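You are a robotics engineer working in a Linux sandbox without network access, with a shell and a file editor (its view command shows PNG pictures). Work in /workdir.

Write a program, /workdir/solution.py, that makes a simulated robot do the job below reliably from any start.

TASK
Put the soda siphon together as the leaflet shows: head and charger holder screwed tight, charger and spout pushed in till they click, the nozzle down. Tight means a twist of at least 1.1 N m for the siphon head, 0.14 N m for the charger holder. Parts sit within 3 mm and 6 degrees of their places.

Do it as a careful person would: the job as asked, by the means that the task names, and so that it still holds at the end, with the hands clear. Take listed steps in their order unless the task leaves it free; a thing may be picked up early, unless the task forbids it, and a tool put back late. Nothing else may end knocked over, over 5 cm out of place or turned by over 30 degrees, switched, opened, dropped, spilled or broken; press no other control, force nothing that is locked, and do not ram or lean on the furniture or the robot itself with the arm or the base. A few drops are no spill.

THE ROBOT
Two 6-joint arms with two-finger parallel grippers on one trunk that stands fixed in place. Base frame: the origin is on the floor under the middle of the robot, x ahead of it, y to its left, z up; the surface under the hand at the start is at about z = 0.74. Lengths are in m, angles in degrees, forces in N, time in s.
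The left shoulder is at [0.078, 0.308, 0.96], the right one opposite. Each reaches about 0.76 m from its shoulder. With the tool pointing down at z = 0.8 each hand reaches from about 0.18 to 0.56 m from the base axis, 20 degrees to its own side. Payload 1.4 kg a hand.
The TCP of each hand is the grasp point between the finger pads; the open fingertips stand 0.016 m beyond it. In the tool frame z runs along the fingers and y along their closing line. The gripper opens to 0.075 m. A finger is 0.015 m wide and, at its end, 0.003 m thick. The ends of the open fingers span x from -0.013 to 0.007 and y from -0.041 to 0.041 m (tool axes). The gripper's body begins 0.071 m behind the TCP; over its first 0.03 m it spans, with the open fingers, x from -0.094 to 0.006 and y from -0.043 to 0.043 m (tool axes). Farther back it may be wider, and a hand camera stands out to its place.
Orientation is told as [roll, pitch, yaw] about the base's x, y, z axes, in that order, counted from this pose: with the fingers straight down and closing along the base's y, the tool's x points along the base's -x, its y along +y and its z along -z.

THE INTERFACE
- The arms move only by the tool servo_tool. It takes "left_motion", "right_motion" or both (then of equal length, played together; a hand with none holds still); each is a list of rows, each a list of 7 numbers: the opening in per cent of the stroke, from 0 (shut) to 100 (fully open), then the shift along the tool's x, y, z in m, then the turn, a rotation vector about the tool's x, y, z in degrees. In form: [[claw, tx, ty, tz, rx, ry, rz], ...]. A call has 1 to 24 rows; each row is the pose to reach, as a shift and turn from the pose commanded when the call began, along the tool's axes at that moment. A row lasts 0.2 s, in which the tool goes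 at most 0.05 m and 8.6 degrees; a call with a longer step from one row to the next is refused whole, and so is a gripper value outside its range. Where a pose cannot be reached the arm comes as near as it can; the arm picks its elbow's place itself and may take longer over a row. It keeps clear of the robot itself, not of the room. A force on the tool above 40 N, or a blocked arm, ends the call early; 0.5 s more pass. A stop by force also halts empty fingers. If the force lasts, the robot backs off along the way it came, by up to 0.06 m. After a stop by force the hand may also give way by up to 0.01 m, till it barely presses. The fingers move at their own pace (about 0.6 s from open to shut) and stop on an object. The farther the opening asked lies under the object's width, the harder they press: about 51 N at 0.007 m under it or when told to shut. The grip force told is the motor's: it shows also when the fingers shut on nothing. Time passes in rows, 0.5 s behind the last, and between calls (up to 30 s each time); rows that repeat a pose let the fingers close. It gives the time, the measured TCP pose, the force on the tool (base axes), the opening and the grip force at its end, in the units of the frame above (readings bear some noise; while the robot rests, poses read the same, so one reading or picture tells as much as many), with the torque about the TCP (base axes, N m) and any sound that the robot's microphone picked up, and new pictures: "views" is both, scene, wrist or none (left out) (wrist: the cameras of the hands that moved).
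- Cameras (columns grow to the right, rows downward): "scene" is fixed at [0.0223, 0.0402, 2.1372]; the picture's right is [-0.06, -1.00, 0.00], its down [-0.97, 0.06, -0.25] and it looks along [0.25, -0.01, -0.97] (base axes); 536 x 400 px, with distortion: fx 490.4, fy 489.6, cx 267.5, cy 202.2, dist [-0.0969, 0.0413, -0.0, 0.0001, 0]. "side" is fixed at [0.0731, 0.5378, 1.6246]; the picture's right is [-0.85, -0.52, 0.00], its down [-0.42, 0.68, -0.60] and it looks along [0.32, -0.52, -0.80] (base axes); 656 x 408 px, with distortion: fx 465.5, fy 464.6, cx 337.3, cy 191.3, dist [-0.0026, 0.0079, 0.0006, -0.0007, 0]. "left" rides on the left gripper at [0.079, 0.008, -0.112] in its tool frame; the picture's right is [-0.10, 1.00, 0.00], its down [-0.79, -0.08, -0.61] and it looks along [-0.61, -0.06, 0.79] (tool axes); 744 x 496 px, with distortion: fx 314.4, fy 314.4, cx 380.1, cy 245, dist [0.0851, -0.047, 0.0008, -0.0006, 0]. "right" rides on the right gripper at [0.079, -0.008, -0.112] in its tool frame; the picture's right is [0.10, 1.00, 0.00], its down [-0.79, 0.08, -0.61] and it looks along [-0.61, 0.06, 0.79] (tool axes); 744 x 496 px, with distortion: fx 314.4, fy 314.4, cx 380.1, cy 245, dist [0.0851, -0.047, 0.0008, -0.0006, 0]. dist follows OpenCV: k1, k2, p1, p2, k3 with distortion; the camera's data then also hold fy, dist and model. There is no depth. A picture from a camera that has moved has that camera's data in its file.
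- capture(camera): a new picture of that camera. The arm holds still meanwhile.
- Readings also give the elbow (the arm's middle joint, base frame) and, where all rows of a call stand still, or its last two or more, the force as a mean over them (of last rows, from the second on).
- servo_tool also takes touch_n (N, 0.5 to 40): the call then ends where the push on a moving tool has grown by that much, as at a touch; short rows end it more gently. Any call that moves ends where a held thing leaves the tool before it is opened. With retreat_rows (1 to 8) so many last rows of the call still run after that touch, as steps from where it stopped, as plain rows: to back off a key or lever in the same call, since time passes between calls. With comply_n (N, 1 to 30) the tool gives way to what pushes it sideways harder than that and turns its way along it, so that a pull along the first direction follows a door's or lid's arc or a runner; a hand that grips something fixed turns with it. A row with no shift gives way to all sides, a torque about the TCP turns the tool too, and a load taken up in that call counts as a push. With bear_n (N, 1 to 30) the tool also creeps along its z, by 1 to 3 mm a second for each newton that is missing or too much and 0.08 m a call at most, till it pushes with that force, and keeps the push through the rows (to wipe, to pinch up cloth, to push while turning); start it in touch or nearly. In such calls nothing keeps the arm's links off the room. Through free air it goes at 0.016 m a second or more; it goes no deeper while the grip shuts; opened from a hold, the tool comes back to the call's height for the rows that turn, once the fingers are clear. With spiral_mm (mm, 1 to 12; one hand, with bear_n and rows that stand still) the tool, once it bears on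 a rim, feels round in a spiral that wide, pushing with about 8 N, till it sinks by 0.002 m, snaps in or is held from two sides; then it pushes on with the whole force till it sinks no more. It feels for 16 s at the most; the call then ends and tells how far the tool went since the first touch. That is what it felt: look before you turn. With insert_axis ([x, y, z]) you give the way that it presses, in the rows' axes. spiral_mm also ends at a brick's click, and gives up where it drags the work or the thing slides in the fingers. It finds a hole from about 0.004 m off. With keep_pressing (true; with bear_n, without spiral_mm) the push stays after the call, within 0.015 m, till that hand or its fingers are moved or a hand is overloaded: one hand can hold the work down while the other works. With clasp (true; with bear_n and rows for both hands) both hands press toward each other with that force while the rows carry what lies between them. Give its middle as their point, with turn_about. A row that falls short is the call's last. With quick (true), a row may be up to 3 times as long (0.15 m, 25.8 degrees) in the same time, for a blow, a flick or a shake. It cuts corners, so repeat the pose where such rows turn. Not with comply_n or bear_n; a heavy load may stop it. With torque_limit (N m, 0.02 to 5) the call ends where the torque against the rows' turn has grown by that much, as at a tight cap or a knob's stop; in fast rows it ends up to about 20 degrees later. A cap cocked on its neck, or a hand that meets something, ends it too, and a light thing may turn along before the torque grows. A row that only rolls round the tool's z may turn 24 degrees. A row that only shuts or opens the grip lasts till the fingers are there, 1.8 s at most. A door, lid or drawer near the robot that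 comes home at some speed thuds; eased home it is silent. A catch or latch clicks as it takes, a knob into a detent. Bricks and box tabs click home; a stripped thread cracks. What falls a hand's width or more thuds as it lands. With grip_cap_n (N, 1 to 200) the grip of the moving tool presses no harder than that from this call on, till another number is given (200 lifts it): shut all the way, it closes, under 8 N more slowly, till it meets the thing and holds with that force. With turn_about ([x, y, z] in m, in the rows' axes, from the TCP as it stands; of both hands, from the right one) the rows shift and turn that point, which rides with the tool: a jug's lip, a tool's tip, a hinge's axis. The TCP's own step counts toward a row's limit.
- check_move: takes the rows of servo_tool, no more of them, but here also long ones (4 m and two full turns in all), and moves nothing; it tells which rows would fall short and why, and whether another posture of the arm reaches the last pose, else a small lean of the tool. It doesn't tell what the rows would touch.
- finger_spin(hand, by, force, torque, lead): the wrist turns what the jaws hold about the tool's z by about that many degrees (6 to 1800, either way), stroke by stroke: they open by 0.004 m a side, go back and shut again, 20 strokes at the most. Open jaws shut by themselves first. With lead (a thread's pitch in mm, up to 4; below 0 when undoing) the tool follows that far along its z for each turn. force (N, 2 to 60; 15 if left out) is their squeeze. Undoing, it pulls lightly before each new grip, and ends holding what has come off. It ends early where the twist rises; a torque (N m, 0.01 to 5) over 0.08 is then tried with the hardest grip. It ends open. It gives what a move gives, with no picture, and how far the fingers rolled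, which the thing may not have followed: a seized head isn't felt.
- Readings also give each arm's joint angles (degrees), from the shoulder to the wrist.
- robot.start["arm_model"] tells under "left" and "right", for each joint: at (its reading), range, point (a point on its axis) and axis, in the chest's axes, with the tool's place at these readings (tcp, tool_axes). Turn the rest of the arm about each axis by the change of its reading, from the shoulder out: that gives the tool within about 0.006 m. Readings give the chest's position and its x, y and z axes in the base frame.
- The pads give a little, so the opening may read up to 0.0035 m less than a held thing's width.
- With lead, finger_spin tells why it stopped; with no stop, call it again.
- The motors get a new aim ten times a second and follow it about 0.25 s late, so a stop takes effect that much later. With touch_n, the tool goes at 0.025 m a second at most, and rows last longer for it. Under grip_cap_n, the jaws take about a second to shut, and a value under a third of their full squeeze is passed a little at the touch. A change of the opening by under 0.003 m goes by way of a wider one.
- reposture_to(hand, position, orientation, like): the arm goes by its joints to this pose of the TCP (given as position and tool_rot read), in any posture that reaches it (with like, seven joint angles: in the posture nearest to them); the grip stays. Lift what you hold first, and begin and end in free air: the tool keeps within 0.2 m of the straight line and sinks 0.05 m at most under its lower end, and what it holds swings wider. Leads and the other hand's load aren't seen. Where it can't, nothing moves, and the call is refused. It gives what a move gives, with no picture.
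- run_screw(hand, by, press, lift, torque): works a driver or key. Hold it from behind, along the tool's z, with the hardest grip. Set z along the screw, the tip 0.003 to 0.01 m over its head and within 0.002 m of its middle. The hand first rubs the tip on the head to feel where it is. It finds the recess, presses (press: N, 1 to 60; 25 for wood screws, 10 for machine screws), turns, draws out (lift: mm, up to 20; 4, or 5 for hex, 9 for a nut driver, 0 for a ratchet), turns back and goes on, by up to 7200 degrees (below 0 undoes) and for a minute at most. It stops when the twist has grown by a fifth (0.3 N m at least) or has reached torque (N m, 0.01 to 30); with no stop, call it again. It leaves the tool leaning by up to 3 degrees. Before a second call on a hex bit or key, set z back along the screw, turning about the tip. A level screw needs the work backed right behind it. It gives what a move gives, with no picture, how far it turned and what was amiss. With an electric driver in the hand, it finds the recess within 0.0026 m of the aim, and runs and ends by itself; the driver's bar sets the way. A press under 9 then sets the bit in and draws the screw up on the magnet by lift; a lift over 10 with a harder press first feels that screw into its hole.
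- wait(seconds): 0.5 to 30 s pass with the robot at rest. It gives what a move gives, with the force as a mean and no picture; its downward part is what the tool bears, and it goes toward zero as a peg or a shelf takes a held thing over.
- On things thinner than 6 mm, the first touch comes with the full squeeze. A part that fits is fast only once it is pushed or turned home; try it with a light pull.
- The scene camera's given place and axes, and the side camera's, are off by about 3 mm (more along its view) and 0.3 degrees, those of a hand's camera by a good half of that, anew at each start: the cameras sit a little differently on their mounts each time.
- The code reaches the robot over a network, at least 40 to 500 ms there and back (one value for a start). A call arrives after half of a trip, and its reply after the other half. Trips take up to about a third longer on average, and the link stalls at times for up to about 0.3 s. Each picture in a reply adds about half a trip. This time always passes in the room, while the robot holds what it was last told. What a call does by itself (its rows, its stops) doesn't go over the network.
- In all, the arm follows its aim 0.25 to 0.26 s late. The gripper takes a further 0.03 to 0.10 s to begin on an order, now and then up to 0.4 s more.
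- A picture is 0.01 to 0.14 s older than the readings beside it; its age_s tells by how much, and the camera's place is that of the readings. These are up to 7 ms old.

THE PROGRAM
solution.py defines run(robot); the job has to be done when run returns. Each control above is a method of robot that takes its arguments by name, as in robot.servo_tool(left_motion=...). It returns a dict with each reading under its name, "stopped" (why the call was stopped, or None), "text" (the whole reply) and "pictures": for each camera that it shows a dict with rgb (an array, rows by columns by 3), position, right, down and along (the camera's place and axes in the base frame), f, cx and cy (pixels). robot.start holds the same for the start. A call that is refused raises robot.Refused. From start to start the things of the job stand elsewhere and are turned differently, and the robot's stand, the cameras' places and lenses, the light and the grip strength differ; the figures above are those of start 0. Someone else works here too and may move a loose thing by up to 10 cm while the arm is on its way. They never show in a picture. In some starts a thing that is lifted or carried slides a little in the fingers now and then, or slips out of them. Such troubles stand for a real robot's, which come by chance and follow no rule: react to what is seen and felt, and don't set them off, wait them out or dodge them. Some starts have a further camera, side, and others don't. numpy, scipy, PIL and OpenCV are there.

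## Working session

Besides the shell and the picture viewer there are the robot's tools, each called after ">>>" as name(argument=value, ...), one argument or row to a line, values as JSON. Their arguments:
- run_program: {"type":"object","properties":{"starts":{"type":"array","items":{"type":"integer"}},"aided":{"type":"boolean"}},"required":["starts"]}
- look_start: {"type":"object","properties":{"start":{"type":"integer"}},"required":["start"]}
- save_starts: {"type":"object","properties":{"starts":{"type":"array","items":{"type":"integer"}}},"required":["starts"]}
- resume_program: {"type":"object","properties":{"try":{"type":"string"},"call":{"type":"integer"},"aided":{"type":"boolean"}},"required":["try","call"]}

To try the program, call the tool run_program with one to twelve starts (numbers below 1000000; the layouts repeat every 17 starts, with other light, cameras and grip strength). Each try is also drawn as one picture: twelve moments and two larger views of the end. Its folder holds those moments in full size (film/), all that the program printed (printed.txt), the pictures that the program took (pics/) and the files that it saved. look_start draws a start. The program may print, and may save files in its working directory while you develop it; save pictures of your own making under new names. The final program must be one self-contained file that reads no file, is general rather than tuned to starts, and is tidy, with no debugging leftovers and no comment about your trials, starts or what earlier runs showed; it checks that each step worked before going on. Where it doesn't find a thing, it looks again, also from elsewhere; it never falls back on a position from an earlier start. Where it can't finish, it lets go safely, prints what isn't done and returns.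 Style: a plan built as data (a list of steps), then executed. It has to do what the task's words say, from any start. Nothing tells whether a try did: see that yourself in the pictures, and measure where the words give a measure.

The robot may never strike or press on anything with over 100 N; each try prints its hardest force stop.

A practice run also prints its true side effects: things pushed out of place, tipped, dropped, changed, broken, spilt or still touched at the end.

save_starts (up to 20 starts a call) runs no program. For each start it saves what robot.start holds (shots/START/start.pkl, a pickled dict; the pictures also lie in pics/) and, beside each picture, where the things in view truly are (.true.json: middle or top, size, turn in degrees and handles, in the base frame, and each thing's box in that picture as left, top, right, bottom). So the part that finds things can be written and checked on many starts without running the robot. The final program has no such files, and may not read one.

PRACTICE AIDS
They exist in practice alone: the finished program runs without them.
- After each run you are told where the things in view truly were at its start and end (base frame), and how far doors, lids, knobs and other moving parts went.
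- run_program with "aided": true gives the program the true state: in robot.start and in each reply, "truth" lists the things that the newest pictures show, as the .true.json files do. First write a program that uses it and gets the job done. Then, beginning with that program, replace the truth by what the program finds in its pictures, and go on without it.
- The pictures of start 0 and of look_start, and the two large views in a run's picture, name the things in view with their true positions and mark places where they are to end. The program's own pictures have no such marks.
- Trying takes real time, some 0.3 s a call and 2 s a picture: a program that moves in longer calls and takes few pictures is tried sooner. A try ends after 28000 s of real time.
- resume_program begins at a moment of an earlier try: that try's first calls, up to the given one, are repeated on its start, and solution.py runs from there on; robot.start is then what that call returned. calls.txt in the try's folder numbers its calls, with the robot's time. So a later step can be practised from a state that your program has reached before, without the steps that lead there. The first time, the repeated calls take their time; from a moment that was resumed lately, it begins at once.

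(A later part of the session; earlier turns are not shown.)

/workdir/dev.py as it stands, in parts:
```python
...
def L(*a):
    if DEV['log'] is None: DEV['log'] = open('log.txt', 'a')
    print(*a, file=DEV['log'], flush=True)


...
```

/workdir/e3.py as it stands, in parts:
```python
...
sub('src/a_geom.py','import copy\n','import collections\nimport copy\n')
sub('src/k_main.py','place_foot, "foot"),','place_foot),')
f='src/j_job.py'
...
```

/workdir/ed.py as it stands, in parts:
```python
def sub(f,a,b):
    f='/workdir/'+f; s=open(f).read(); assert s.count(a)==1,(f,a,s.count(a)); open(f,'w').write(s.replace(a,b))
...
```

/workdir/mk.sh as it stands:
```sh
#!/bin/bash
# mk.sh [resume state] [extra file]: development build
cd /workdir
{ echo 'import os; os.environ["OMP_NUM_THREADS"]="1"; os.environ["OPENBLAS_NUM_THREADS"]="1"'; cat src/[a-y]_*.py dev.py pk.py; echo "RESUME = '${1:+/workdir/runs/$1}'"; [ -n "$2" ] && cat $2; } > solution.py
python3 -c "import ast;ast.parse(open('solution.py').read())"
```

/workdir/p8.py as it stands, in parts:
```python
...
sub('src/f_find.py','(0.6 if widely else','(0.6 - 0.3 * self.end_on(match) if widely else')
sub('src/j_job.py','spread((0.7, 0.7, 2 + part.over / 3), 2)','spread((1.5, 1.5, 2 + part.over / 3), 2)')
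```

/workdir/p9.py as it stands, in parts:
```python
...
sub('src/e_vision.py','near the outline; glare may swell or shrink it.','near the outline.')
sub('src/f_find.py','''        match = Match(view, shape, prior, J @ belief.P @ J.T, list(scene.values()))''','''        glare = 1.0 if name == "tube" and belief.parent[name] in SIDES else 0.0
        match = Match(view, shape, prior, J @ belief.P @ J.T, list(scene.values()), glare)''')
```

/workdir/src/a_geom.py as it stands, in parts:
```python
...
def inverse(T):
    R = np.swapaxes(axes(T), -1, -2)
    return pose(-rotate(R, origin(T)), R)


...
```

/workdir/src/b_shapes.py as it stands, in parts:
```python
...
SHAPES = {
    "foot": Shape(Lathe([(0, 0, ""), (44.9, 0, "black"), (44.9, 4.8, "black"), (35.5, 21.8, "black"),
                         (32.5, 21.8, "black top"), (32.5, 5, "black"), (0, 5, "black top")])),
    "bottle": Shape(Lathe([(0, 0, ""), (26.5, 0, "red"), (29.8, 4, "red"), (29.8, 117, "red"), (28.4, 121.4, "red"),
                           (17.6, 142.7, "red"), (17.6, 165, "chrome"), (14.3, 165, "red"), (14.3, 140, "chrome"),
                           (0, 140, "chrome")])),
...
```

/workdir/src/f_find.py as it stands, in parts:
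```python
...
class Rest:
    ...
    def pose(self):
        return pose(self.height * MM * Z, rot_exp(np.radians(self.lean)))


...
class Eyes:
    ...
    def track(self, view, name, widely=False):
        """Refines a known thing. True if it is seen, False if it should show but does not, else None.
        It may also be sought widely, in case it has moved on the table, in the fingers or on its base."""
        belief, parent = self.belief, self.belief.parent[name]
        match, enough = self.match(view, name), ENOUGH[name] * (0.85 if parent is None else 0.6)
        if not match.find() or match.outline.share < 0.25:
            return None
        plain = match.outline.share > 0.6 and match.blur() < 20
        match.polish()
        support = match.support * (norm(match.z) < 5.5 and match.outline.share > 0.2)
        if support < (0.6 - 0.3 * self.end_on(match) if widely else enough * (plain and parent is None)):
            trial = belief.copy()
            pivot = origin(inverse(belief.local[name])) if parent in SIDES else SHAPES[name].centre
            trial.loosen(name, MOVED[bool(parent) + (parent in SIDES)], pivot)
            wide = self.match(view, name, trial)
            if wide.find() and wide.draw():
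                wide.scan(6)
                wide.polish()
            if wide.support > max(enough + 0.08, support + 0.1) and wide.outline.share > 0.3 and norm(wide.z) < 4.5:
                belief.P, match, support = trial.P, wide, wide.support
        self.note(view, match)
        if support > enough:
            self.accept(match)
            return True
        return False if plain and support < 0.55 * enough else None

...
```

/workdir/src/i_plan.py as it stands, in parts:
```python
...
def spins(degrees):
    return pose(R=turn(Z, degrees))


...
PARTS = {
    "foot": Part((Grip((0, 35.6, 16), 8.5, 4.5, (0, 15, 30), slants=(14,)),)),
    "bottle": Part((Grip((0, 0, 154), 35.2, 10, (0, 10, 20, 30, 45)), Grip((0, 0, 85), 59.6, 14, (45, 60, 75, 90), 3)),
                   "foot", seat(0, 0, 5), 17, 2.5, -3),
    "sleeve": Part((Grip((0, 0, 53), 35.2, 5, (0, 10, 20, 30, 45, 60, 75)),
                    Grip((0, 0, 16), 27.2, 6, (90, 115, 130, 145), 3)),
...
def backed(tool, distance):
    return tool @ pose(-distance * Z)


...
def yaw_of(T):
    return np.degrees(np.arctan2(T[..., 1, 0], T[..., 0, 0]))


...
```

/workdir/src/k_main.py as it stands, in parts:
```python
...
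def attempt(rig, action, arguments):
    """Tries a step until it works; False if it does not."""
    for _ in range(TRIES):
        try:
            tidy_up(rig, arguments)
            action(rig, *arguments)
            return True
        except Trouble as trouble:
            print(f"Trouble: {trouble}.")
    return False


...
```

```bash
cd /workdir && cat src/i_plan.py
```

```text
# ---------------------------------------------------------------- the parts, and where to take them

@dataclasses.dataclass(frozen=True)
class Grip:
    """The middle between the fingers' contacts, the width there and how far the fingertips
    reach past it, in mm; and the leans of the tool that suit it, in degrees."""
    at: tuple
    width: float
    bite: float
    tilts: tuple
    cost: float = 0.0
    slants: tuple = (0,)
    yaws: tuple = (0,)
    flips: tuple = (0, 180)

    def grasps(self):
        """The tool's poses in the part's axes. A shallow bite is taken with the fingers' leading corner."""
        R = tool_turns(self.tilts, [0], self.flips)
        corner = max(5.5 - self.bite, 0) * np.clip(-4 * R[:, 2, 0], -1, 1)
        frames = pose(np.array(self.at) * MM, turn(Z, self.yaws)[:, None] @ turn(X, self.slants)).reshape(-1, 1, 4, 4)
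        return (frames @ pose(R=R) @ pose((np.outer(-corner, X) + (self.bite - 16) * Z) * MM)).reshape(-1, 4, 4)

    def opening(self):
        return min(STROKE, (self.width + 20) * MM)

    def middle(self):
        return (16 - self.bite) * MM * Z


@dataclasses.dataclass(frozen=True)
class Part:
    """How a part is held and how it goes on its base. It enters along its own axis `way`, over `entry` mm,
    with `play` mm to spare at the mouth, and is let go `over` mm short of its seat; below 0 it is pressed.
    It passes further `rims` so many mm short of its seat. The helping hand has the grip `hold` on the siphon.
    While the part stands, the fingers may come as `near` to some things as given in mm."""
    grips: tuple
    base: str = None
    seat: np.ndarray = None
    entry: float = 0.0
    play: float = 0.0
    over: float = 0.0
    way: tuple = (0, 0, -1)
    rims: tuple = ()
    round: bool = True
    snaps: bool = False
    hold: Grip = None
    near: dict = dataclasses.field(default_factory=dict)

    def seats(self):
        return self.seat @ (SPINS if self.way[2] else SPINS[:1])


@dataclasses.dataclass(frozen=True)
class Thread:
    """How a part is screwed on: it sinks by `pitch` mm a turn and `travel` mm in all. From a twist of `snug` N m on
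    it is turned in steps of `step` degrees toward a twist of `aim`; `enough` makes it tight."""
    grip: Grip
    hold: Grip
    pitch: float
    travel: float
    snug: float
    enough: float
    aim: float
    step: float


def seat(x, y, z, yaw=0):
    return pose(np.array([x, y, z]) * MM, turn(Z, yaw))


def spins(degrees):
    return pose(R=turn(Z, degrees))


WORKER, HELPER = "right", "left"
BODY = Grip((0, 0, 95), 59.6, 17, (76, 80), flips=(180,))
COLLAR = Grip((0, 0, 164.5), 49.6, 16, (72, 76, 80), flips=(180,))
PARTS = {
    "foot": Part((Grip((0, 35.6, 16), 8.5, 4.5, (0, 15, 30), slants=(14,)),)),
    "bottle": Part((Grip((0, 0, 154), 35.2, 10, (0, 10, 20, 30, 45)), Grip((0, 0, 85), 59.6, 14, (45, 60, 75, 90), 3)),
                   "foot", seat(0, 0, 5), 17, 2.5, -3),
    "sleeve": Part((Grip((0, 0, 53), 35.2, 5, (0, 10, 20, 30, 45, 60, 75)),
                    Grip((0, 0, 16), 27.2, 6, (90, 115, 130, 145), 3)),
                   "bottle", seat(0, 0, 115), 50, 2.3, 4),
    "tube": Part((Grip((0, 0, 152.5), 29.6, 5, (30, 40, 50, 60, 70, 80, 95)), Grip((0, 0, 112), 8, 6, (60, 85, 110, 125))),
                 "sleeve", seat(0, 0, -94), 150, 5, 9),
    "gasket": Part((Grip((0, 0, 3.6), 32, 2.2, (0, 10, 20, 30)),), "tube", seat(0, 0, 155), 16, 2.2, 0.5),
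    "head": Part((Grip((0, 0, 46.5), 36, 4, (0, 10, -10, 20, -20, 30, -30), yaws=(90,)),
                  Grip((0, 0, 12), 49.6, 7, (45, 60, 75, 90, 110, 135), 9, yaws=tuple(range(0, 360, 15)))),
                 "bottle", seat(0, 0, 162), 22, 1.8, -1, rims=(9,), round=False),
    "spout": Part((Grip((-17, 0, 0), 16.2, 5, (0, 10, 20, 30, 45)), Grip((-22, 0, 0), 16.2, 5, (0, -7, -14, -21, -30), 1),
                   Grip((-19, 0, 0), 16.2, 5, (-20, 0, 15, 30), 3, (-78, -66, 66, 78))),
                  "head", seat(0, -32.3, 45, 90), 12, 1.3, 0, (1, 0, 0), round=False, snaps=True, hold=COLLAR,
                  near={"block": 0.5}),
    "charger": Part((Grip((0, 0, 42), 17.8, 14, (0, 10, 20, 30, 45)), Grip((0, 0, 45), 17.8, 5, (30, 45, 60, 75, 90), 2)),
                    "head", seat(52, 0, 45), 10, 2, 0, snaps=True, hold=COLLAR),
    "holder": Part((Grip((0, 0, 48), 30.2, 13, (0, 10, 20, 30, 45)), Grip((0, 0, 48), 30.2, 8, (30, 45, 60, 75, 90), 2)),
                   "head", seat(52, 0, 47.3), 63, 2.5, -1, rims=(7,), hold=COLLAR),
}
THREADS = {
    "head": Thread(Grip((0, 0, 46.5), 36, 4, (10, 5, 15, 20), yaws=(90,), flips=(0,)), BODY, 3, 8.6, 0.3, 1.25, 1.5, 5),
    "holder": Thread(Grip((0, 0, 50), 30.2, 10, (10, 15, 20, 25), flips=(0,)), COLLAR, 2, 5.5, 0.1, 0.25, 0.38, 3),
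}
SPINS = spins(np.arange(0, 360, 15))
STAND_OFF = 0.055
LIFT = 0.045
HOVER = 0.018
PARKED = {side: pose((0.25, 0.35 * OUTWARD[side], 1.0), tool_turns([8], [0])[0]) for side in SIDES}


def backed(tool, distance):
    return tool @ pose(-distance * Z)


def leaning(tools):
    return degrees_between(tools[..., :3, 2], -Z) / 30


def yaw_of(T):
    return np.degrees(np.arctan2(T[..., 1, 0], T[..., 0, 0]))


def off_seat(belief, name):
    """How far a part is short of its seat and beside it, in mm, and by how many degrees it leans there."""
    part = PARTS[name]
    T, mouth = inverse(part.seat) @ belief.relative(name, part.base)[0], -np.array(part.way) * part.entry * MM
    off = (apply(T, mouth) - mouth) / MM
    return -off @ part.way, norm(cross(off, np.array(part.way))), degrees_between(T[:3, 2], Z)


def seated(belief, name, sunk=0.0):
    if name not in belief.local or belief.parent[name] != PARTS[name].base:
        return False
    short, beside, lean = off_seat(belief, name)
    return abs(short + sunk) < 3 and beside < 3 and lean < 5


def rate(room, tools, **near):
    """A cost for each row of tool poses; infinite where one is out of reach or too near to something.
    Things named may come as near as given, in mm."""
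    q, free = room.belief.posture(room.side, tools)
    free = free.min(-1)
    cost, chosen = np.full(free.shape, np.inf), free > 2
    if chosen.any():
        gaps = room.gaps(q[chosen].reshape(-1, 6)).reshape(chosen.sum(), tools.shape[-3], -1).min(1)
        least, easy = room.needs(4, **near), room.needs(22, **{name: gap + 0.1 for name, gap in near.items()})
        cost[chosen] = np.where((gaps >= least).all(1), 5 * ramp(free[chosen], 14, 2) ** 2
                                + 6 * (ramp(gaps, easy, least) ** 2).sum(1), np.inf)
    return cost


def room_for(rig, side, steadied=False, **options):
    """The room as it will be with the other arm out of the way, unless that arm holds something or is to."""
    belief, other = rig.belief.copy(), OTHER[side]
    if other not in rig.grips:
        belief.moved(other, rig.steady if steadied else belief.posture(other, PARKED[other])[0])
    return Room(belief, rig.widths, side, **options)


def rate_grasps(rig, side, grip, tools, lift=0.0, without=(), **near):
    """Costs of coming to these tool poses with open fingers, and of lifting from there."""
    stations = [tools, rig.belief.eased(side, backed(tools, STAND_OFF))] + [shifted(tools, lift * Z)] * (lift > 0)
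    return rate(room_for(rig, side, width=grip.opening(), without=without), np.stack(stations, -3), **near)


def rate_picks(rig, side, name, grip):
    """For each grasp of a grip, the cost of taking a part with it and the best turn of it about the part."""
    belief, part = rig.belief, PARTS[name]
    T = belief.pose(name)
    turns = spins(np.degrees(np.arctan2(T[2, 1], T[2, 0]))) @ SPINS if part.round else SPINS[:1]
    tools = T @ turns @ grip.grasps()[:, None]
    near = {other: -2.5 for other in belief.stack(name)} | {"table": 0.3, name: 0.5} | part.near
    cost = rate_grasps(rig, side, grip, tools, LIFT, **near) + leaning(tools) + grip.cost
    cost += (abs(T[2, 2]) < 0.7) * 40 * np.abs(tools[..., 2, 1])
    return cost.min(1), turns[cost.argmin(1)]


def rate_placings(rig, side, name, grip, grasps, goals, entry=0):
    """Costs by grasp and by pose that the part may be put in: on its base if it enters there, else on the table."""
    part, tools = PARTS[name], goals @ grasps[:, None]
    out = (-rotate(axes(goals), part.way) if entry else Z) * (entry * MM + HOVER)
    near = {other: -2.5 for other in rig.belief.stack(part.base)} if entry else part.near
    stations = [tools, shifted(tools, out / 2), shifted(tools, out), rig.belief.eased(side, backed(tools, 0.04))]
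    room = room_for(rig, side, bool(entry and part.hold), width=(grip.width + 12) * MM, without=[name])
    return rate(room, np.stack(stations, 2), table=0.3, **near) + leaning(tools)


@dataclasses.dataclass
class Choice:
    cost: float
    side: str
    grip: Grip
    grasp: np.ndarray
    spin: np.ndarray


def choose(rig, name, goals, entry=0, sides=SIDES):
    """The best hand and grasp to take a part and put it in one of the goal poses."""
    best = Choice(np.inf, None, None, None, None)
    for grip, side in itertools.product(PARTS[name].grips, sides):
        if grip.cost < best.cost:
            (cost, turns), grasps = rate_picks(rig, side, name, grip), grip.grasps()
            for i in np.flatnonzero(cost < best.cost):
                total = cost[i] + rate_placings(rig, side, name, grip, grasps[i, None], goals, entry).min()
                best = Choice(total, side, grip, grasps[i], turns[i]) if total < best.cost else best
    return best


def choose_hold(rig, grip, without=()):
    """The cost of the best hold on the bottle from the side, and that grasp."""
    grasps = (spins(np.arange(0, 360, 3)) @ grip.grasps()[:, None]).reshape(-1, 4, 4)
    cost = rate_grasps(rig, HELPER, grip, rig.belief.pose("bottle") @ grasps, without=without, bottle=2, head=3, table=6)
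    return cost.min(), grasps[cost.argmin()]


def choose_stroke(rig, name, grip, wanted):
    """The grasp from which a part can be turned farthest toward so many degrees clockwise, and how far that is.
    The head leaves room for the fingers on two sides only."""
    turns = -np.sign(wanted) * np.arange(0, 360, 5)
    grasps = spins(turns) @ grip.grasps()[:, None]
    cost = rate_grasps(rig, WORKER, grip, rig.belief.pose(name) @ grasps, without=[name], tube=-9, gasket=-9)
    ahead = sliding_window_view(np.tile(cost, 2), len(turns), 1)[:, :len(turns)]
    reach = np.minimum(5 * (np.cumsum(ahead, -1) < np.inf).sum(-1) - 5, abs(wanted))
    askew = 0 if PARTS[name].round else np.abs((turns + 90) % 180 - 90)
    merit = np.where(askew <= 20, reach - 0.7 * askew - 2 * cost, -np.inf)
    best = np.unravel_index(merit.argmax(), merit.shape)
    if not np.isfinite(merit[best]) or reach[best] <= 0:
        raise Trouble(f"the hand has no room to turn the {name}")
    return grasps[best], np.sign(wanted) * reach[best]


# ---------------------------------------------------------------- places on the table

def crowding(belief, name, poses, others):
    """For each pose, the gap that a thing would have to some others and to the table's edges."""
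    centres, radii = apply(poses, SHAPES[name].filling[:, :3]), SHAPES[name].filling[:, 3]
    gaps = [SHAPES[other].gap(belief.pose(other), centres, radii, 0.15) for other in others]
    return np.min(gaps + [inside_table(belief, centres) - radii], (0, -1))


def off_work(name, poses, spots):
    """The gap between a thing and the siphon on its spot, or the hand that holds it while that thing still waits."""
    offsets = (apply(poses, SHAPES[name].filling[:, :3]) - spots[..., None, :]) * [1, 1, 0]
    if name not in PARTS or PARTS[name].hold:
        arm = turn(Z, 60) @ X
        offsets = offsets - np.clip(offsets @ arm, 0, 0.25)[..., None] * arm
    return (norm(offsets) - SHAPES[name].filling[:, 3]).min(-1) - 0.045


def choose_spot(belief):
    """Where to build the siphon, in reach of both hands, and the parts that are in the way there."""
    x, y = (a.ravel() for a in np.meshgrid(np.arange(0.245, 0.375, 0.005), np.arange(-0.13, 0.075, 0.005)))
    spots = np.vstack([origin(belief.pose("foot")), np.c_[x, y, 0 * x + TABLE]])
    cost = norm((spots[:, :2] - (0.305, -0.055)) / (0.05, 0.06)) ** 2 + 2 * (np.arange(len(spots)) > 0)
    cost += 10 * ramp(norm(spots[:, :2] - (0.06, 0.30)), 0.42, 0.38)
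    cost += 8 * ramp(norm(spots[:, :2] - (0.06, -0.30)), 0.40, 0.48) + 50 * ramp(inside_table(belief, spots), 0.07, 0.045)
    cost += 20 * ramp(belief.pose("leaflet")[0, 3] - spots[:, 0], 0.16, 0.12)
    turns = pose(spots)[:, None] @ SPINS[::2] @ PARTS["bottle"].seat @ PARTS["head"].seat @ THREADS["head"].grip.grasps()[0]
    cost += 8 * ramp((belief.posture(WORKER, turns)[1] > 2).sum(1), 8, 5)
    gaps = {name: off_work(name, belief.pose(name), spots) for name in belief.things() if name not in ("foot", "leaflet")}
    gaps["block"] = gaps["block"] + 0.005
    for name, gap in gaps.items():
        cost += 2.5 * ramp(gap, 0.05, 0.015) ** 2 + (gap < 0.015) * {"block": 50, "spout": 50, "charger": 8}.get(name, 1.5)
    best = cost.argmin()
    return spots[best], [name for name in PARTS if name in gaps and name != "spout" and gaps[name][best] < 0.015]


def wanted_grasps(rig, name, onward):
    """The grasps (cost, hand, grip, grasp) that can take a part from where it is, and those with which
    one of the onward hands can bring it to its seat; the best first."""
    belief, part, hand = rig.belief, PARTS[name], rig.belief.root(name)
    ends = [[(0, hand, rig.grips[hand], inverse(belief.local[name]))] if hand in SIDES else
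            [(cost, side, grip, grasp) for side in SIDES if side not in rig.grips for grip in part.grips
             for cost, grasp in zip(rate_picks(rig, side, name, grip)[0], grip.grasps())]]
    if onward:
        seats = belief.pose(part.base) @ part.seats()
        ends.append([(cost, side, grip, grasp) for side in onward for grip in part.grips for cost, grasp in zip(
            rate_placings(rig, side, name, grip, grip.grasps(), seats, part.entry).min(1) + grip.cost, grip.grasps())])
    return [sorted((option for option in options if option[0] < np.inf), key=lambda option: option[0]) for options in ends]


def rate_places(rig, name, places, ends):
    """A cost for each row of poses of a part; one grasp of each of the ends must be possible there."""
    total = np.zeros(len(places))
    for options in ends:
        total += np.min([np.full(len(places), np.inf)] + [
            cost + rate_placings(rig, side, name, grip, grasp[None], places.reshape(-1, 4, 4)).reshape(len(places), -1).min(1)
            for cost, side, grip, grasp in options], 0)
    return total


def table_places(rig, name, rest):
    """Free places for a part to rest in some way, each a row of poses that look alike, and a cost for each."""
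    belief = rig.belief
    centred = shifted(rest.pose(), -apply(rest.pose(), SHAPES[name].centre) * [1, 1, 0])
    x, y = (a.ravel() for a in np.meshgrid(np.arange(0.22, 0.50, 0.025), np.arange(-0.36, 0.37, 0.03)))
    places = pose(np.c_[x, y, 0 * x + TABLE])[:, None] @ SPINS[::2] @ centred
    places = places if PARTS[name].round and abs(centred[2, 2]) > 0.99 else places.reshape(-1, 1, 4, 4)
    gaps = np.minimum(crowding(belief, name, places, set(belief.things()) - {name}), off_work(name, places, rig.spot) - 0.015)
    crowded, far = 8 * ramp(gaps.min(1), 0.06, 0.012) ** 2, norm(origin(places[:, 0]) - origin(belief.pose(name)))
    order = np.argsort(crowded + far + np.arange(len(places)) % 7 / 3)
    chosen = order[crowded[order] < 8][:480 // places.shape[1]]
    return places[chosen], crowded[chosen] + 3 * far[chosen] + rest.cost


def free_place(rig, name, onward=()):
    """Poses on the table that a part can be brought to, and from which one of the onward hands can bring it to its seat."""
    ends, best = wanted_grasps(rig, name, onward), (np.inf, None)
    choices = [table_places(rig, name, rest) for rest in RESTS[name] if rest.mm < 1]
    for count in (7, 24):
        for places, cost in choices:
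            if cost.min(initial=np.inf) < best[0]:
                from_above = [[o for o in options if (places[0, 0] @ o[3])[2, 2] < -0.25][:count] for options in ends]
                cost = cost + rate_places(rig, name, places, from_above)
                best = min(best, (cost.min(), places[cost.argmin()]), key=lambda place: place[0])
        if best[0] < np.inf:
            return best[1]
    raise Trouble(f"there is no place to put the {name} down")


def swung(spout, degrees):
    """Poses of the spout, turned about its nozzle."""
    return spout @ seat(-35.7, 0, 0) @ spins(degrees) @ seat(35.7, 0, 0)


# ---------------------------------------------------------------- places to look from

GAZE = pose(origin(MOUNT) * [1, 0, 1], turn(Y, -21))


def viewpoint(rig, side, points, doubt=None, subject=(), later=(), distances=(0.2, 0.26, 0.32), tilts=(15, 35, 55, 72)):
    """The posture from which a hand's camera shows some points of a subject unhidden and takes most of the doubt
    away, or None. It stays well clear of the other arm, also in the postures that this will take later."""
    belief, other = rig.belief, OTHER[side]
    turns = tool_turns(tilts, np.arange(0, 360, 20), (0, 60, -60, 120, -120))
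    gazes = np.concatenate([backed(pose(points.mean(0), turns), distance) for distance in distances])
    tools, room, cost = gazes @ inverse(GAZE), Room(belief, rig.widths, side), np.zeros(len(gazes))
    for posture in (belief.q[other], *later):
        ahead, free = belief.copy(), np.isfinite(cost)
        ahead.moved(other, posture)
        cost[free] = np.maximum(cost[free], rate(Room(ahead, rig.widths, side), tools[free, None], arm=38))
    free = np.isfinite(cost)
    if not free.any():
        return None
    q, eyes, along = belief.posture(side, tools[free])[0], origin(gazes[free]), gazes[free][:, :3, 2]
    balls = [np.column_stack(robot_balls(belief, other, belief.q[other], rig.widths[other]))]
    balls += [np.c_[apply(belief.pose(n), SHAPES[n].filling[:, :3]), SHAPES[n].filling[:, 3]]
              for n in belief.things() if n not in subject]
    balls = np.vstack(balls)
    offsets, spans = balls[:, :3] - points[:, None], (eyes[:, None] - points)[:, :, None]
    nearest = np.clip(dot(offsets, spans) / dot(spans, spans), 0, 1)[..., None] * spans
    cost = cost[free] + 12 * ramp((norm(offsets - nearest) - balls[:, 3]).min(-1), 0.02, 0).mean(1)
    if doubt is not None:
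        grain = (norm(eyes - points.mean(0)) * 0.004)[:, None, None]
        told = (np.eye(3) - 0.95 * along[:, :, None] * along[:, None]) / grain ** 2
        left = np.linalg.inv(np.linalg.inv(doubt + (0.1 * MM) ** 2 * np.eye(3)) + told)
        cost += 8 * np.sqrt(np.linalg.eigvalsh(left)[:, -1]) / MM
    best = q[np.argsort(cost + effort(belief.q[side], q) / 80)[:9:3]]
    return next((goal for goal in best if route(room, belief.q[side], goal) is not None), None)
```

```bash
cd /workdir && cp -r src bak/src_c9 && cat ed.py && cat > /tmp/e1.py <<'EOF'
from ed import *
sub('src/j_job.py', '''    belief = rig.belief
    tool = lambda back: backed(belief.pose(name) @ taken, back)
    rig.claw[side]''', '''    belief, planned = rig.belief, rig.belief.pose(name)
    unspun = lambda T: T @ spins(yaw_of(inverse(T) @ planned) * PARTS[name].round)
    tool = lambda back: backed(unspun(belief.pose(name)) @ taken, back)
    rig.claw[side]''')
sub('src/f_find.py', 'enough * (plain and parent is None)):', 'enough * (plain and parent is None and name in SHAPES)):')
sub('src/k_main.py', '''        except Trouble as trouble:
''', '''        except (Trouble, LookupError, ValueError, TypeError) as trouble:
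''')
EOF
PYTHONPATH=. python3 /tmp/e1.py && grep -n "unspun" src/j_job.py && cat src/g_space.py && cat src/b_shapes.py
```

```text
def sub(f,a,b):
    f='/workdir/'+f; s=open(f).read(); assert s.count(a)==1,(f,a,s.count(a)); open(f,'w').write(s.replace(a,b))
def between(f,a,b,new):
    f='/workdir/'+f; s=open(f).read(); i=s.index(a); j=s.index(b,i+1) if b else len(s); open(f,'w').write(s[:i]+new+s[j:])
126:    unspun = lambda T: T @ spins(yaw_of(inverse(T) @ planned) * PARTS[name].round)
127:    tool = lambda back: backed(unspun(belief.pose(name)) @ taken, back)


# ---------------------------------------------------------------- keeping clear

# Balls (x, y, z, radius) in mm that fill a finger, with y counted from its inner face, and the rest of the hand.
FINGER_BALLS = np.array([
    (-4, 1.3, 14.5, 1.6), (4, 1.3, 14.5, 1.6), (-8.5, 2, 8, 2.2), (3, 2.4, 8, 2.5), (-13.5, 2.5, 0, 2.7), (-5, 3, 0, 3),
    (2, 3.3, 0, 3.3), (-19, 3, -9, 3.2), (-9, 3.8, -9, 4), (1, 4.4, -9, 4.5), (-26, 4, -20, 4.5), (-13, 5, -20, 5.3),
    (-1, 6.5, -20, 6.5), (-36, 5, -33, 5.3), (-20, 7, -33, 7.2), (-3, 9, -33, 9), (-55, 7, -51, 7.5), (-38, 8, -48, 8.5),
    (-22, 10, -48, 10), (-5, 13, -48, 12), (-84, 13, -65, 14), (-62, 13, -63, 13), (-36, 13, -61, 12), (-6, 14, -61, 12)])
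BODY_BALLS = np.array([(x, y, -67, 8) for x in (-6, -30) for y in (-24, -8, 8, 24)]
                      + [(x, y, -89, 20) for x in (-16, -44, -74) for y in (-25, 0, 25)]
                      + [(-44, 0, -118, 33), (-44, 0, -150, 35), (15, 0, -125, 13), (48, 0, -125, 13)])
LINK_RADII = np.array([40, 46, 44, 46] + [44] * 5 + [58] + [46] * 4) * MM
# The robot keeps the other arm this much farther away from an elbow.
ELBOW_ROOM = np.array([0] * 5 + [15, 35, 40, 45, 45, 15, 0, 0, 0]) * MM
PLATE = Shape(Hull(box((-150, 162), (-440, 440), (798, 857)), "hand"))
MAST = Shape(rod((-50, 0, 850), (-50, 0, 1500), 42, "hand"))
SURROUNDINGS = Shape(*(Hull(box((-500, 300), (side * near, side * 1200), (-100, top)), "none")
                       for side in (-1, 1) for near, top in ((465, 60), (550, 130))),
                     *(Hull(box((-20, 300), (side * 480, side * 1200), (0, 270)), "none") for side in (-1, 1)),
                     Hull(box((190, 400), (-1200, 1200), (-100, 1000)), "none"))


def hand_balls(side, width):
    finger = FINGER_BALLS + [0, width / 2 / MM, 0, 0]
    return np.vstack([finger, finger * [1, -1, 1, 1], BODY_BALLS, (87, 8 * OUTWARD[side], -122, 23)]) * MM


def robot_balls(belief, side, q, width, load=None):
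    """Centres and radii of balls that fill an arm in these postures: the hand, its load, then the links."""
    T, joints = belief.arm_at(side, q)
    balls = hand_balls(side, width)
    if load is not None:
        shape, local = load
        balls = np.vstack([balls, np.c_[apply(local, shape.filling[:, :3]), shape.filling[:, 3]]])
    wrist = apply(T, WRIST)
    motor = wrist + unit(joints[..., 4, :] - wrist) * 50 * MM
    line = lambda a, b, n: [joints[..., a, :] + s * (joints[..., b, :] - joints[..., a, :]) for s in np.arange(n) / n]
    links = np.stack([wrist, motor, (motor + joints[..., 3, :]) / 2] + line(3, 2, 6) + line(2, 1, 5), -2)
    return np.concatenate([apply(T, balls[:, :3]), links], -2), np.r_[balls[:, 3], LINK_RADII]


def with_elbow_room(radii):
    return radii + np.pad(ELBOW_ROOM, (len(radii) - len(ELBOW_ROOM), 0))


class Room:
    """The clearances of one arm, with a given opening and load, from everything else."""
    FAR = 0.05

    def __init__(self, belief, widths, side, width=None, without=()):
        self.belief, self.side, self.width = belief, side, widths[side] if width is None else width
        carried = {s: belief.load(s) for s in SIDES}
        loads = {s: (SHAPES[n], belief.local[n]) if n and n not in without else None for s, n in carried.items()}
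        self.load = loads[side]
        self.shapes = {n: (SHAPES[n], belief.pose(n)) for n in belief.things()
                       if n not in without and n not in carried.values()}
        self.shapes.update(plate=(PLATE, np.eye(4)), mast=(MAST, np.eye(4)))
        if "leaflet" in belief.local:
            self.shapes["surroundings"] = SURROUNDINGS, pose(origin(belief.pose("leaflet")))
        other = OTHER[side]
        self.other = robot_balls(belief, other, belief.q[other], widths[other], loads[other])
        self.barred = np.reshape([q[side] for barred, q in belief.barred
                                  if barred == side and effort(q[other], belief.q[other]) < 10], (-1, 6))
        self.names = list(self.shapes) + ["table", "arm", "shoulder", "barred"]

    def gaps(self, q):
        """For each posture, the gap to each of self.names; at most FAR."""
        centres, radii = robot_balls(self.belief, self.side, q, self.width, self.load)
        gaps = [shape.gap(T, centres, radii, self.FAR).min(1) for shape, T in self.shapes.values()]
        gaps.append((centres[..., 2] - radii).min(1) - TABLE)
        theirs, sizes, wide = self.other[0], with_elbow_room(self.other[1]), with_elbow_room(radii)
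        reach = (wide + self.FAR)[:, None]
        near = ((centres > (theirs.T - sizes).min(1) - reach) & (centres < (theirs.T + sizes).max(1) + reach)).all(-1)
        apart = np.full(near.shape, np.inf)
        apart[near] = (cdist(centres[near], theirs) - sizes).min(1)
        gaps.append((apart - wide).min(1))
        hand, upper = slice(1 - len(LINK_RADII)), centres[:, -3::2]
        own = np.concatenate([upper, np.tile(self.belief.chains[self.side].points[:2], (len(q), 1, 1))], 1)
        gaps.append((norm(centres[:, None, hand] - own[:, :, None]) - radii[hand]).min((1, 2)) - 47 * MM)
        gaps.append(((effort(q[:, None], self.barred) - 4) * 3 * MM).min(1, initial=self.FAR))
        return np.minimum(np.transpose(gaps), self.FAR)

    def needs(self, usual, **special):
        """Gaps to keep, in mm: the usual one, or a special one from things named."""
        return np.array([special.get(name, usual + {"arm": 8, "mast": 8}.get(name, 0)) for name in self.names]) * MM


def joint_line(a, b, degrees=2.0):
    count = int(np.degrees(norm((b - a) * [1, 1, 1, 0.6, 0.6, 0.4])) / degrees) + 1
    return a + np.arange(1, count + 1)[:, None] / count * (b - a)


def effort(a, b):
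    return np.degrees(norm((b - a) * [1, 1, 1, 0.6, 0.6, 0.4]))


def tool_turns(tilts, azimuths, rolls=(0,)):
    """Turns of the tool: leaning from straight down toward an azimuth, then rolled about the fingers."""
    tilt, azimuth, roll = (a.ravel() for a in np.meshgrid(tilts, azimuths, rolls, indexing="ij"))
    return turn(Z, azimuth) @ turn(Y, -tilt) @ DOWN @ turn(Z, roll)


def route(room, start, goal):
    """Postures that lead clear from one posture to another, or None."""
    belief, side = room.belief, room.side
    ends = belief.arm_at(side, np.array([start, goal]))[0]

    def stations(q, T):
        shifts = [Z * up for up in (0.04, 0.08, 0.13, 0.19)] + [-T[:3, 2] * back + Z * up for back in (0.05, 0.1)
                                                                for up in (0, 0.06)]
        postures, room_left = belief.posture(side, shifted(T, np.array(shifts)))
        raised = q + np.radians([(0, -12, 0, 0, 0, 0), (0, 0, -18, 0, 0, 0), (0, -20, -10, 10, 0, 0)])
        return [q, *postures[room_left > 1], *np.clip(raised, *(belief.chains[side].limits + [0.03, -0.03]).T)]

    places = np.array([(x, y * OUTWARD[side], z) for x in (0.26, 0.38) for y in (0.12, 0.25, 0.38) for z in (1.0, 1.1)])
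    hubs, room_left = belief.posture(side, pose(places[:, None], tool_turns([10, 40], [0])).reshape(-1, 4, 4))
    nodes = np.array([start, goal, *stations(start, ends[0])[1:], *stations(goal, ends[1])[1:], *hubs[room_left > 1]])
    at_ends = room.gaps(np.array([start, goal]))
    for margin in (22, 12, 5):
        full = room.needs(margin)
        needs = lambda q: np.minimum(full, np.min(at_ends[:, None] - 1.5 * MM + 0.3 * MM * np.array(
            [effort(q, start), effort(q, goal)])[..., None], 0))
        usable = (room.gaps(nodes) >= needs(nodes)).all(1)
        cost = np.where(usable & usable[:, None], effort(nodes, nodes[:, None]) + 6, 0)
        cleared = set()
        for _ in range(120):
            before = dijkstra(cost, indices=0, return_predecessors=True)[1]
            if before[1] < 0:
                break
            chain = [1]
            while chain[0]:
                chain.insert(0, before[chain[0]])
            for a, b in set(zip(chain, chain[1:])) - cleared:
                line = joint_line(nodes[a], nodes[b])
                if (room.gaps(line) < needs(line)).any():
                    cost[a, b] = cost[b, a] = 0
                    break
                cleared.add((a, b))
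            else:
                return nodes[chain[1:]]
    return None

SURFACES = ("none", "hand", "black", "black top", "red", "chrome", "white", "white top", "blue",
            "orange", "gold", "gold top", "wood", "hole", "paper")


def rod(a, b, radius, surface):
    length = norm(np.subtract(b, a))
    return Lathe([(0, 0, ""), (radius, 0, surface), (radius, length, surface), (0, length, surface)],
                 a, np.subtract(b, a))


SHAPES = {
    "foot": Shape(Lathe([(0, 0, ""), (44.9, 0, "black"), (44.9, 4.8, "black"), (35.5, 21.8, "black"),
                         (32.5, 21.8, "black top"), (32.5, 5, "black"), (0, 5, "black top")])),
    "bottle": Shape(Lathe([(0, 0, ""), (26.5, 0, "red"), (29.8, 4, "red"), (29.8, 117, "red"), (28.4, 121.4, "red"),
                           (17.6, 142.7, "red"), (17.6, 165, "chrome"), (14.3, 165, "red"), (14.3, 140, "chrome"),
                           (0, 140, "chrome")])),
    "sleeve": Shape(Lathe([(9.2, 0, ""), (12, 0, "white"), (13.6, 4, "white"), (13.6, 50, "white"), (17.6, 50, "white"),
                           (17.6, 56, "white"), (10.7, 56, "white top"), (9.2, 54, "white top"), (9.2, 0, "white")])),
    "tube": Shape(Lathe([(0, 0, ""), (4, 0, "blue"), (4, 138.5, "blue"), (9, 144.3, "blue"), (9, 150, "blue"),
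                         (14.8, 150, "blue"), (14.8, 155, "blue"), (5.3, 155, "blue"), (5.3, 169, "blue"),
                         (4, 171, "blue"), (2.8, 171, "blue"), (0, 171, "hole")])),
    "gasket": Shape(Lathe([(6.2, 0, ""), (16, 0, "orange"), (16, 6.5, "orange"), (6.2, 6.5, "orange"),
                           (6.2, 0, "orange")])),
    "head": Shape(Lathe([(0, 0, ""), (24, 0, "chrome"), (24, 3, "chrome"), (24.8, 3, "black"), (24.8, 19.8, "black"),
                         (24, 19.8, "black"), (24.5, 22.7, "chrome"), (18, 32, "chrome"),
                         (18, 51, "chrome"), (12, 57.2, "chrome"), (0, 57.2, "chrome")]),
                  Lathe([(0, 10, ""), (9.3, 10, "chrome"), (9.3, 32.3, "chrome"), (5, 32.3, "chrome"), (5, 20, "hole"),
                         (0, 20, "hole")], (0, 0, 45), -Y),
                  Lathe([(0, 27, ""), (13.1, 27, "chrome"), (13.1, 42.2, "chrome"), (10.1, 42.2, "chrome"), (10.1, 53, "gold"),
                         (8.8, 54.4, "gold top"), (6, 54.4, "gold top"), (6, 44, "gold"), (0, 44, "gold")], (52, 0, 0)),
                  rod((0, 3, 58), (0, 23, 63.8), 4.1, "black"), rod((0, 23, 63.8), (0, 41, 49), 4.1, "black"),
                  rod((0, 40.4, 51), (0, 47, 21), 4.1, "black"),
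                  blanks=[Hull(box((12, 40), (-5, 5), (31, 41)), "chrome")]),
    "spout": Shape(Lathe([(0, -28, ""), (8.1, -28, "black"), (8.1, 0, "black"), (4.6, 0, "black"), (4.6, 10.2, "black"),
                          (3.7, 12, "black"), (0, 12, "black")], axis=X),
                   Lathe([(0, -26.5, ""), (2.7, -25.5, "black"), (4, -5, "black"), (7.3, -5, "black"), (7.3, 5, "black"),
                          (5.1, 7, "black"), (0, 7, "black")], (-35.7, 0, 0))),
    "charger": Shape(Lathe([(0, 0, ""), (4, 0, "gold"), (4, 8.7, "gold"), (8.9, 21, "gold"), (8.9, 57, "gold"),
                            (6.9, 62.5, "gold"), (0, 65.5, "gold")])),
    "holder": Shape(Lathe([(0, 0, ""), (14.2, 0, "black"), (14.2, 34.5, "black"), (15.1, 37, "black"),
                           (15.1, 61.5, "black"), (10.9, 72, "black"), (0, 73, "black")])),
    "block": Shape(Hull(box((-75, 75), (-35, 35), (0, 40)), "wood")),
    "leaflet": Shape(blanks=[Hull(box((0, 170), (-212, 212), (0,)) + box((165,), (-212, 212), (255,)), "paper")]),
}

FINGER = ([(5.5, 0, 16), (-6, 0, 16), (5.5, 2.3, 16), (-6, 2.3, 16), (-11, 0, 8), (5, 0, -8), (5, 8.3, -8),
           (-22, 0, -8), (-22, 4, -8)],
          [(5, 0, -8), (5, 8.3, -8), (-22, 0, -8), (-22, 4, -8), (5, 24.5, -50), (5, 3, -50), (-58, 0, -50),
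           (-58, 10, -50)],
          box((5, -94), (2, 25.5), (-50, -68)))


def hand_shape(side, width):
    """The gripper in its tool frame at this opening."""
    half, flip = width / 2 / MM, 1 if side == "right" else -1
    fingers = [[Hull([(x, sign * (half + y), z) for x, y, z in corners], "hand") for corners in FINGER]
               for sign in (-1, 1)]
    slide = Hull(box((4, -40), (-flip * (half + 25), flip * (36 - half)), (-59, -70)), "hand")
    body = Hull(box((2, -94), (-45, 43), (-69, -101)), "hand")
    wrist = Lathe([(0, -170, ""), (31, -170, "hand"), (31, -90, "hand"), (0, -90, "hand")], (-44, 0, 0))
    return Shape(*fingers[0][:2], *fingers[1][:2], blanks=(fingers[0][2], fingers[1][2], slide, body, wrist))
```

```bash
cd /workdir && cat > /tmp/e2.py <<'EOF'
from ed import *
sub('src/k_main.py', 'except (Trouble, LookupError, ValueError, TypeError) as trouble:', 'except Exception as trouble:')
sub('dev.py', '''        except Trouble as trouble:
            where''', '''        except Exception as trouble:
            if not isinstance(trouble, Trouble): L('!! CRASH', traceback.format_exc()); print('CRASH', repr(trouble))
            where''')
EOF
PYTHONPATH=. python3 /tmp/e2.py && ./mk.sh && timeout 500 python3 t17.py 3 2>&1 | tail -20; df -h /workdir | tail -1
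```

```text
 3 spot 34,-10 mv foot l0.9>34,-10 | bott r-0:0 slee r-10:1 (inf) mv tube r3.0>22,16 tube r-70:3 gask l20:1 head r10:1 H1.3@-120/76 S[190, 220, 230, 100, 130, 160] yaw -33 H0.5@-123/72 spou r-0:2 char r20:1 hold r-45:3 S[200]  10s
/dev/vda        252G  6.3G   75G   8% /
```

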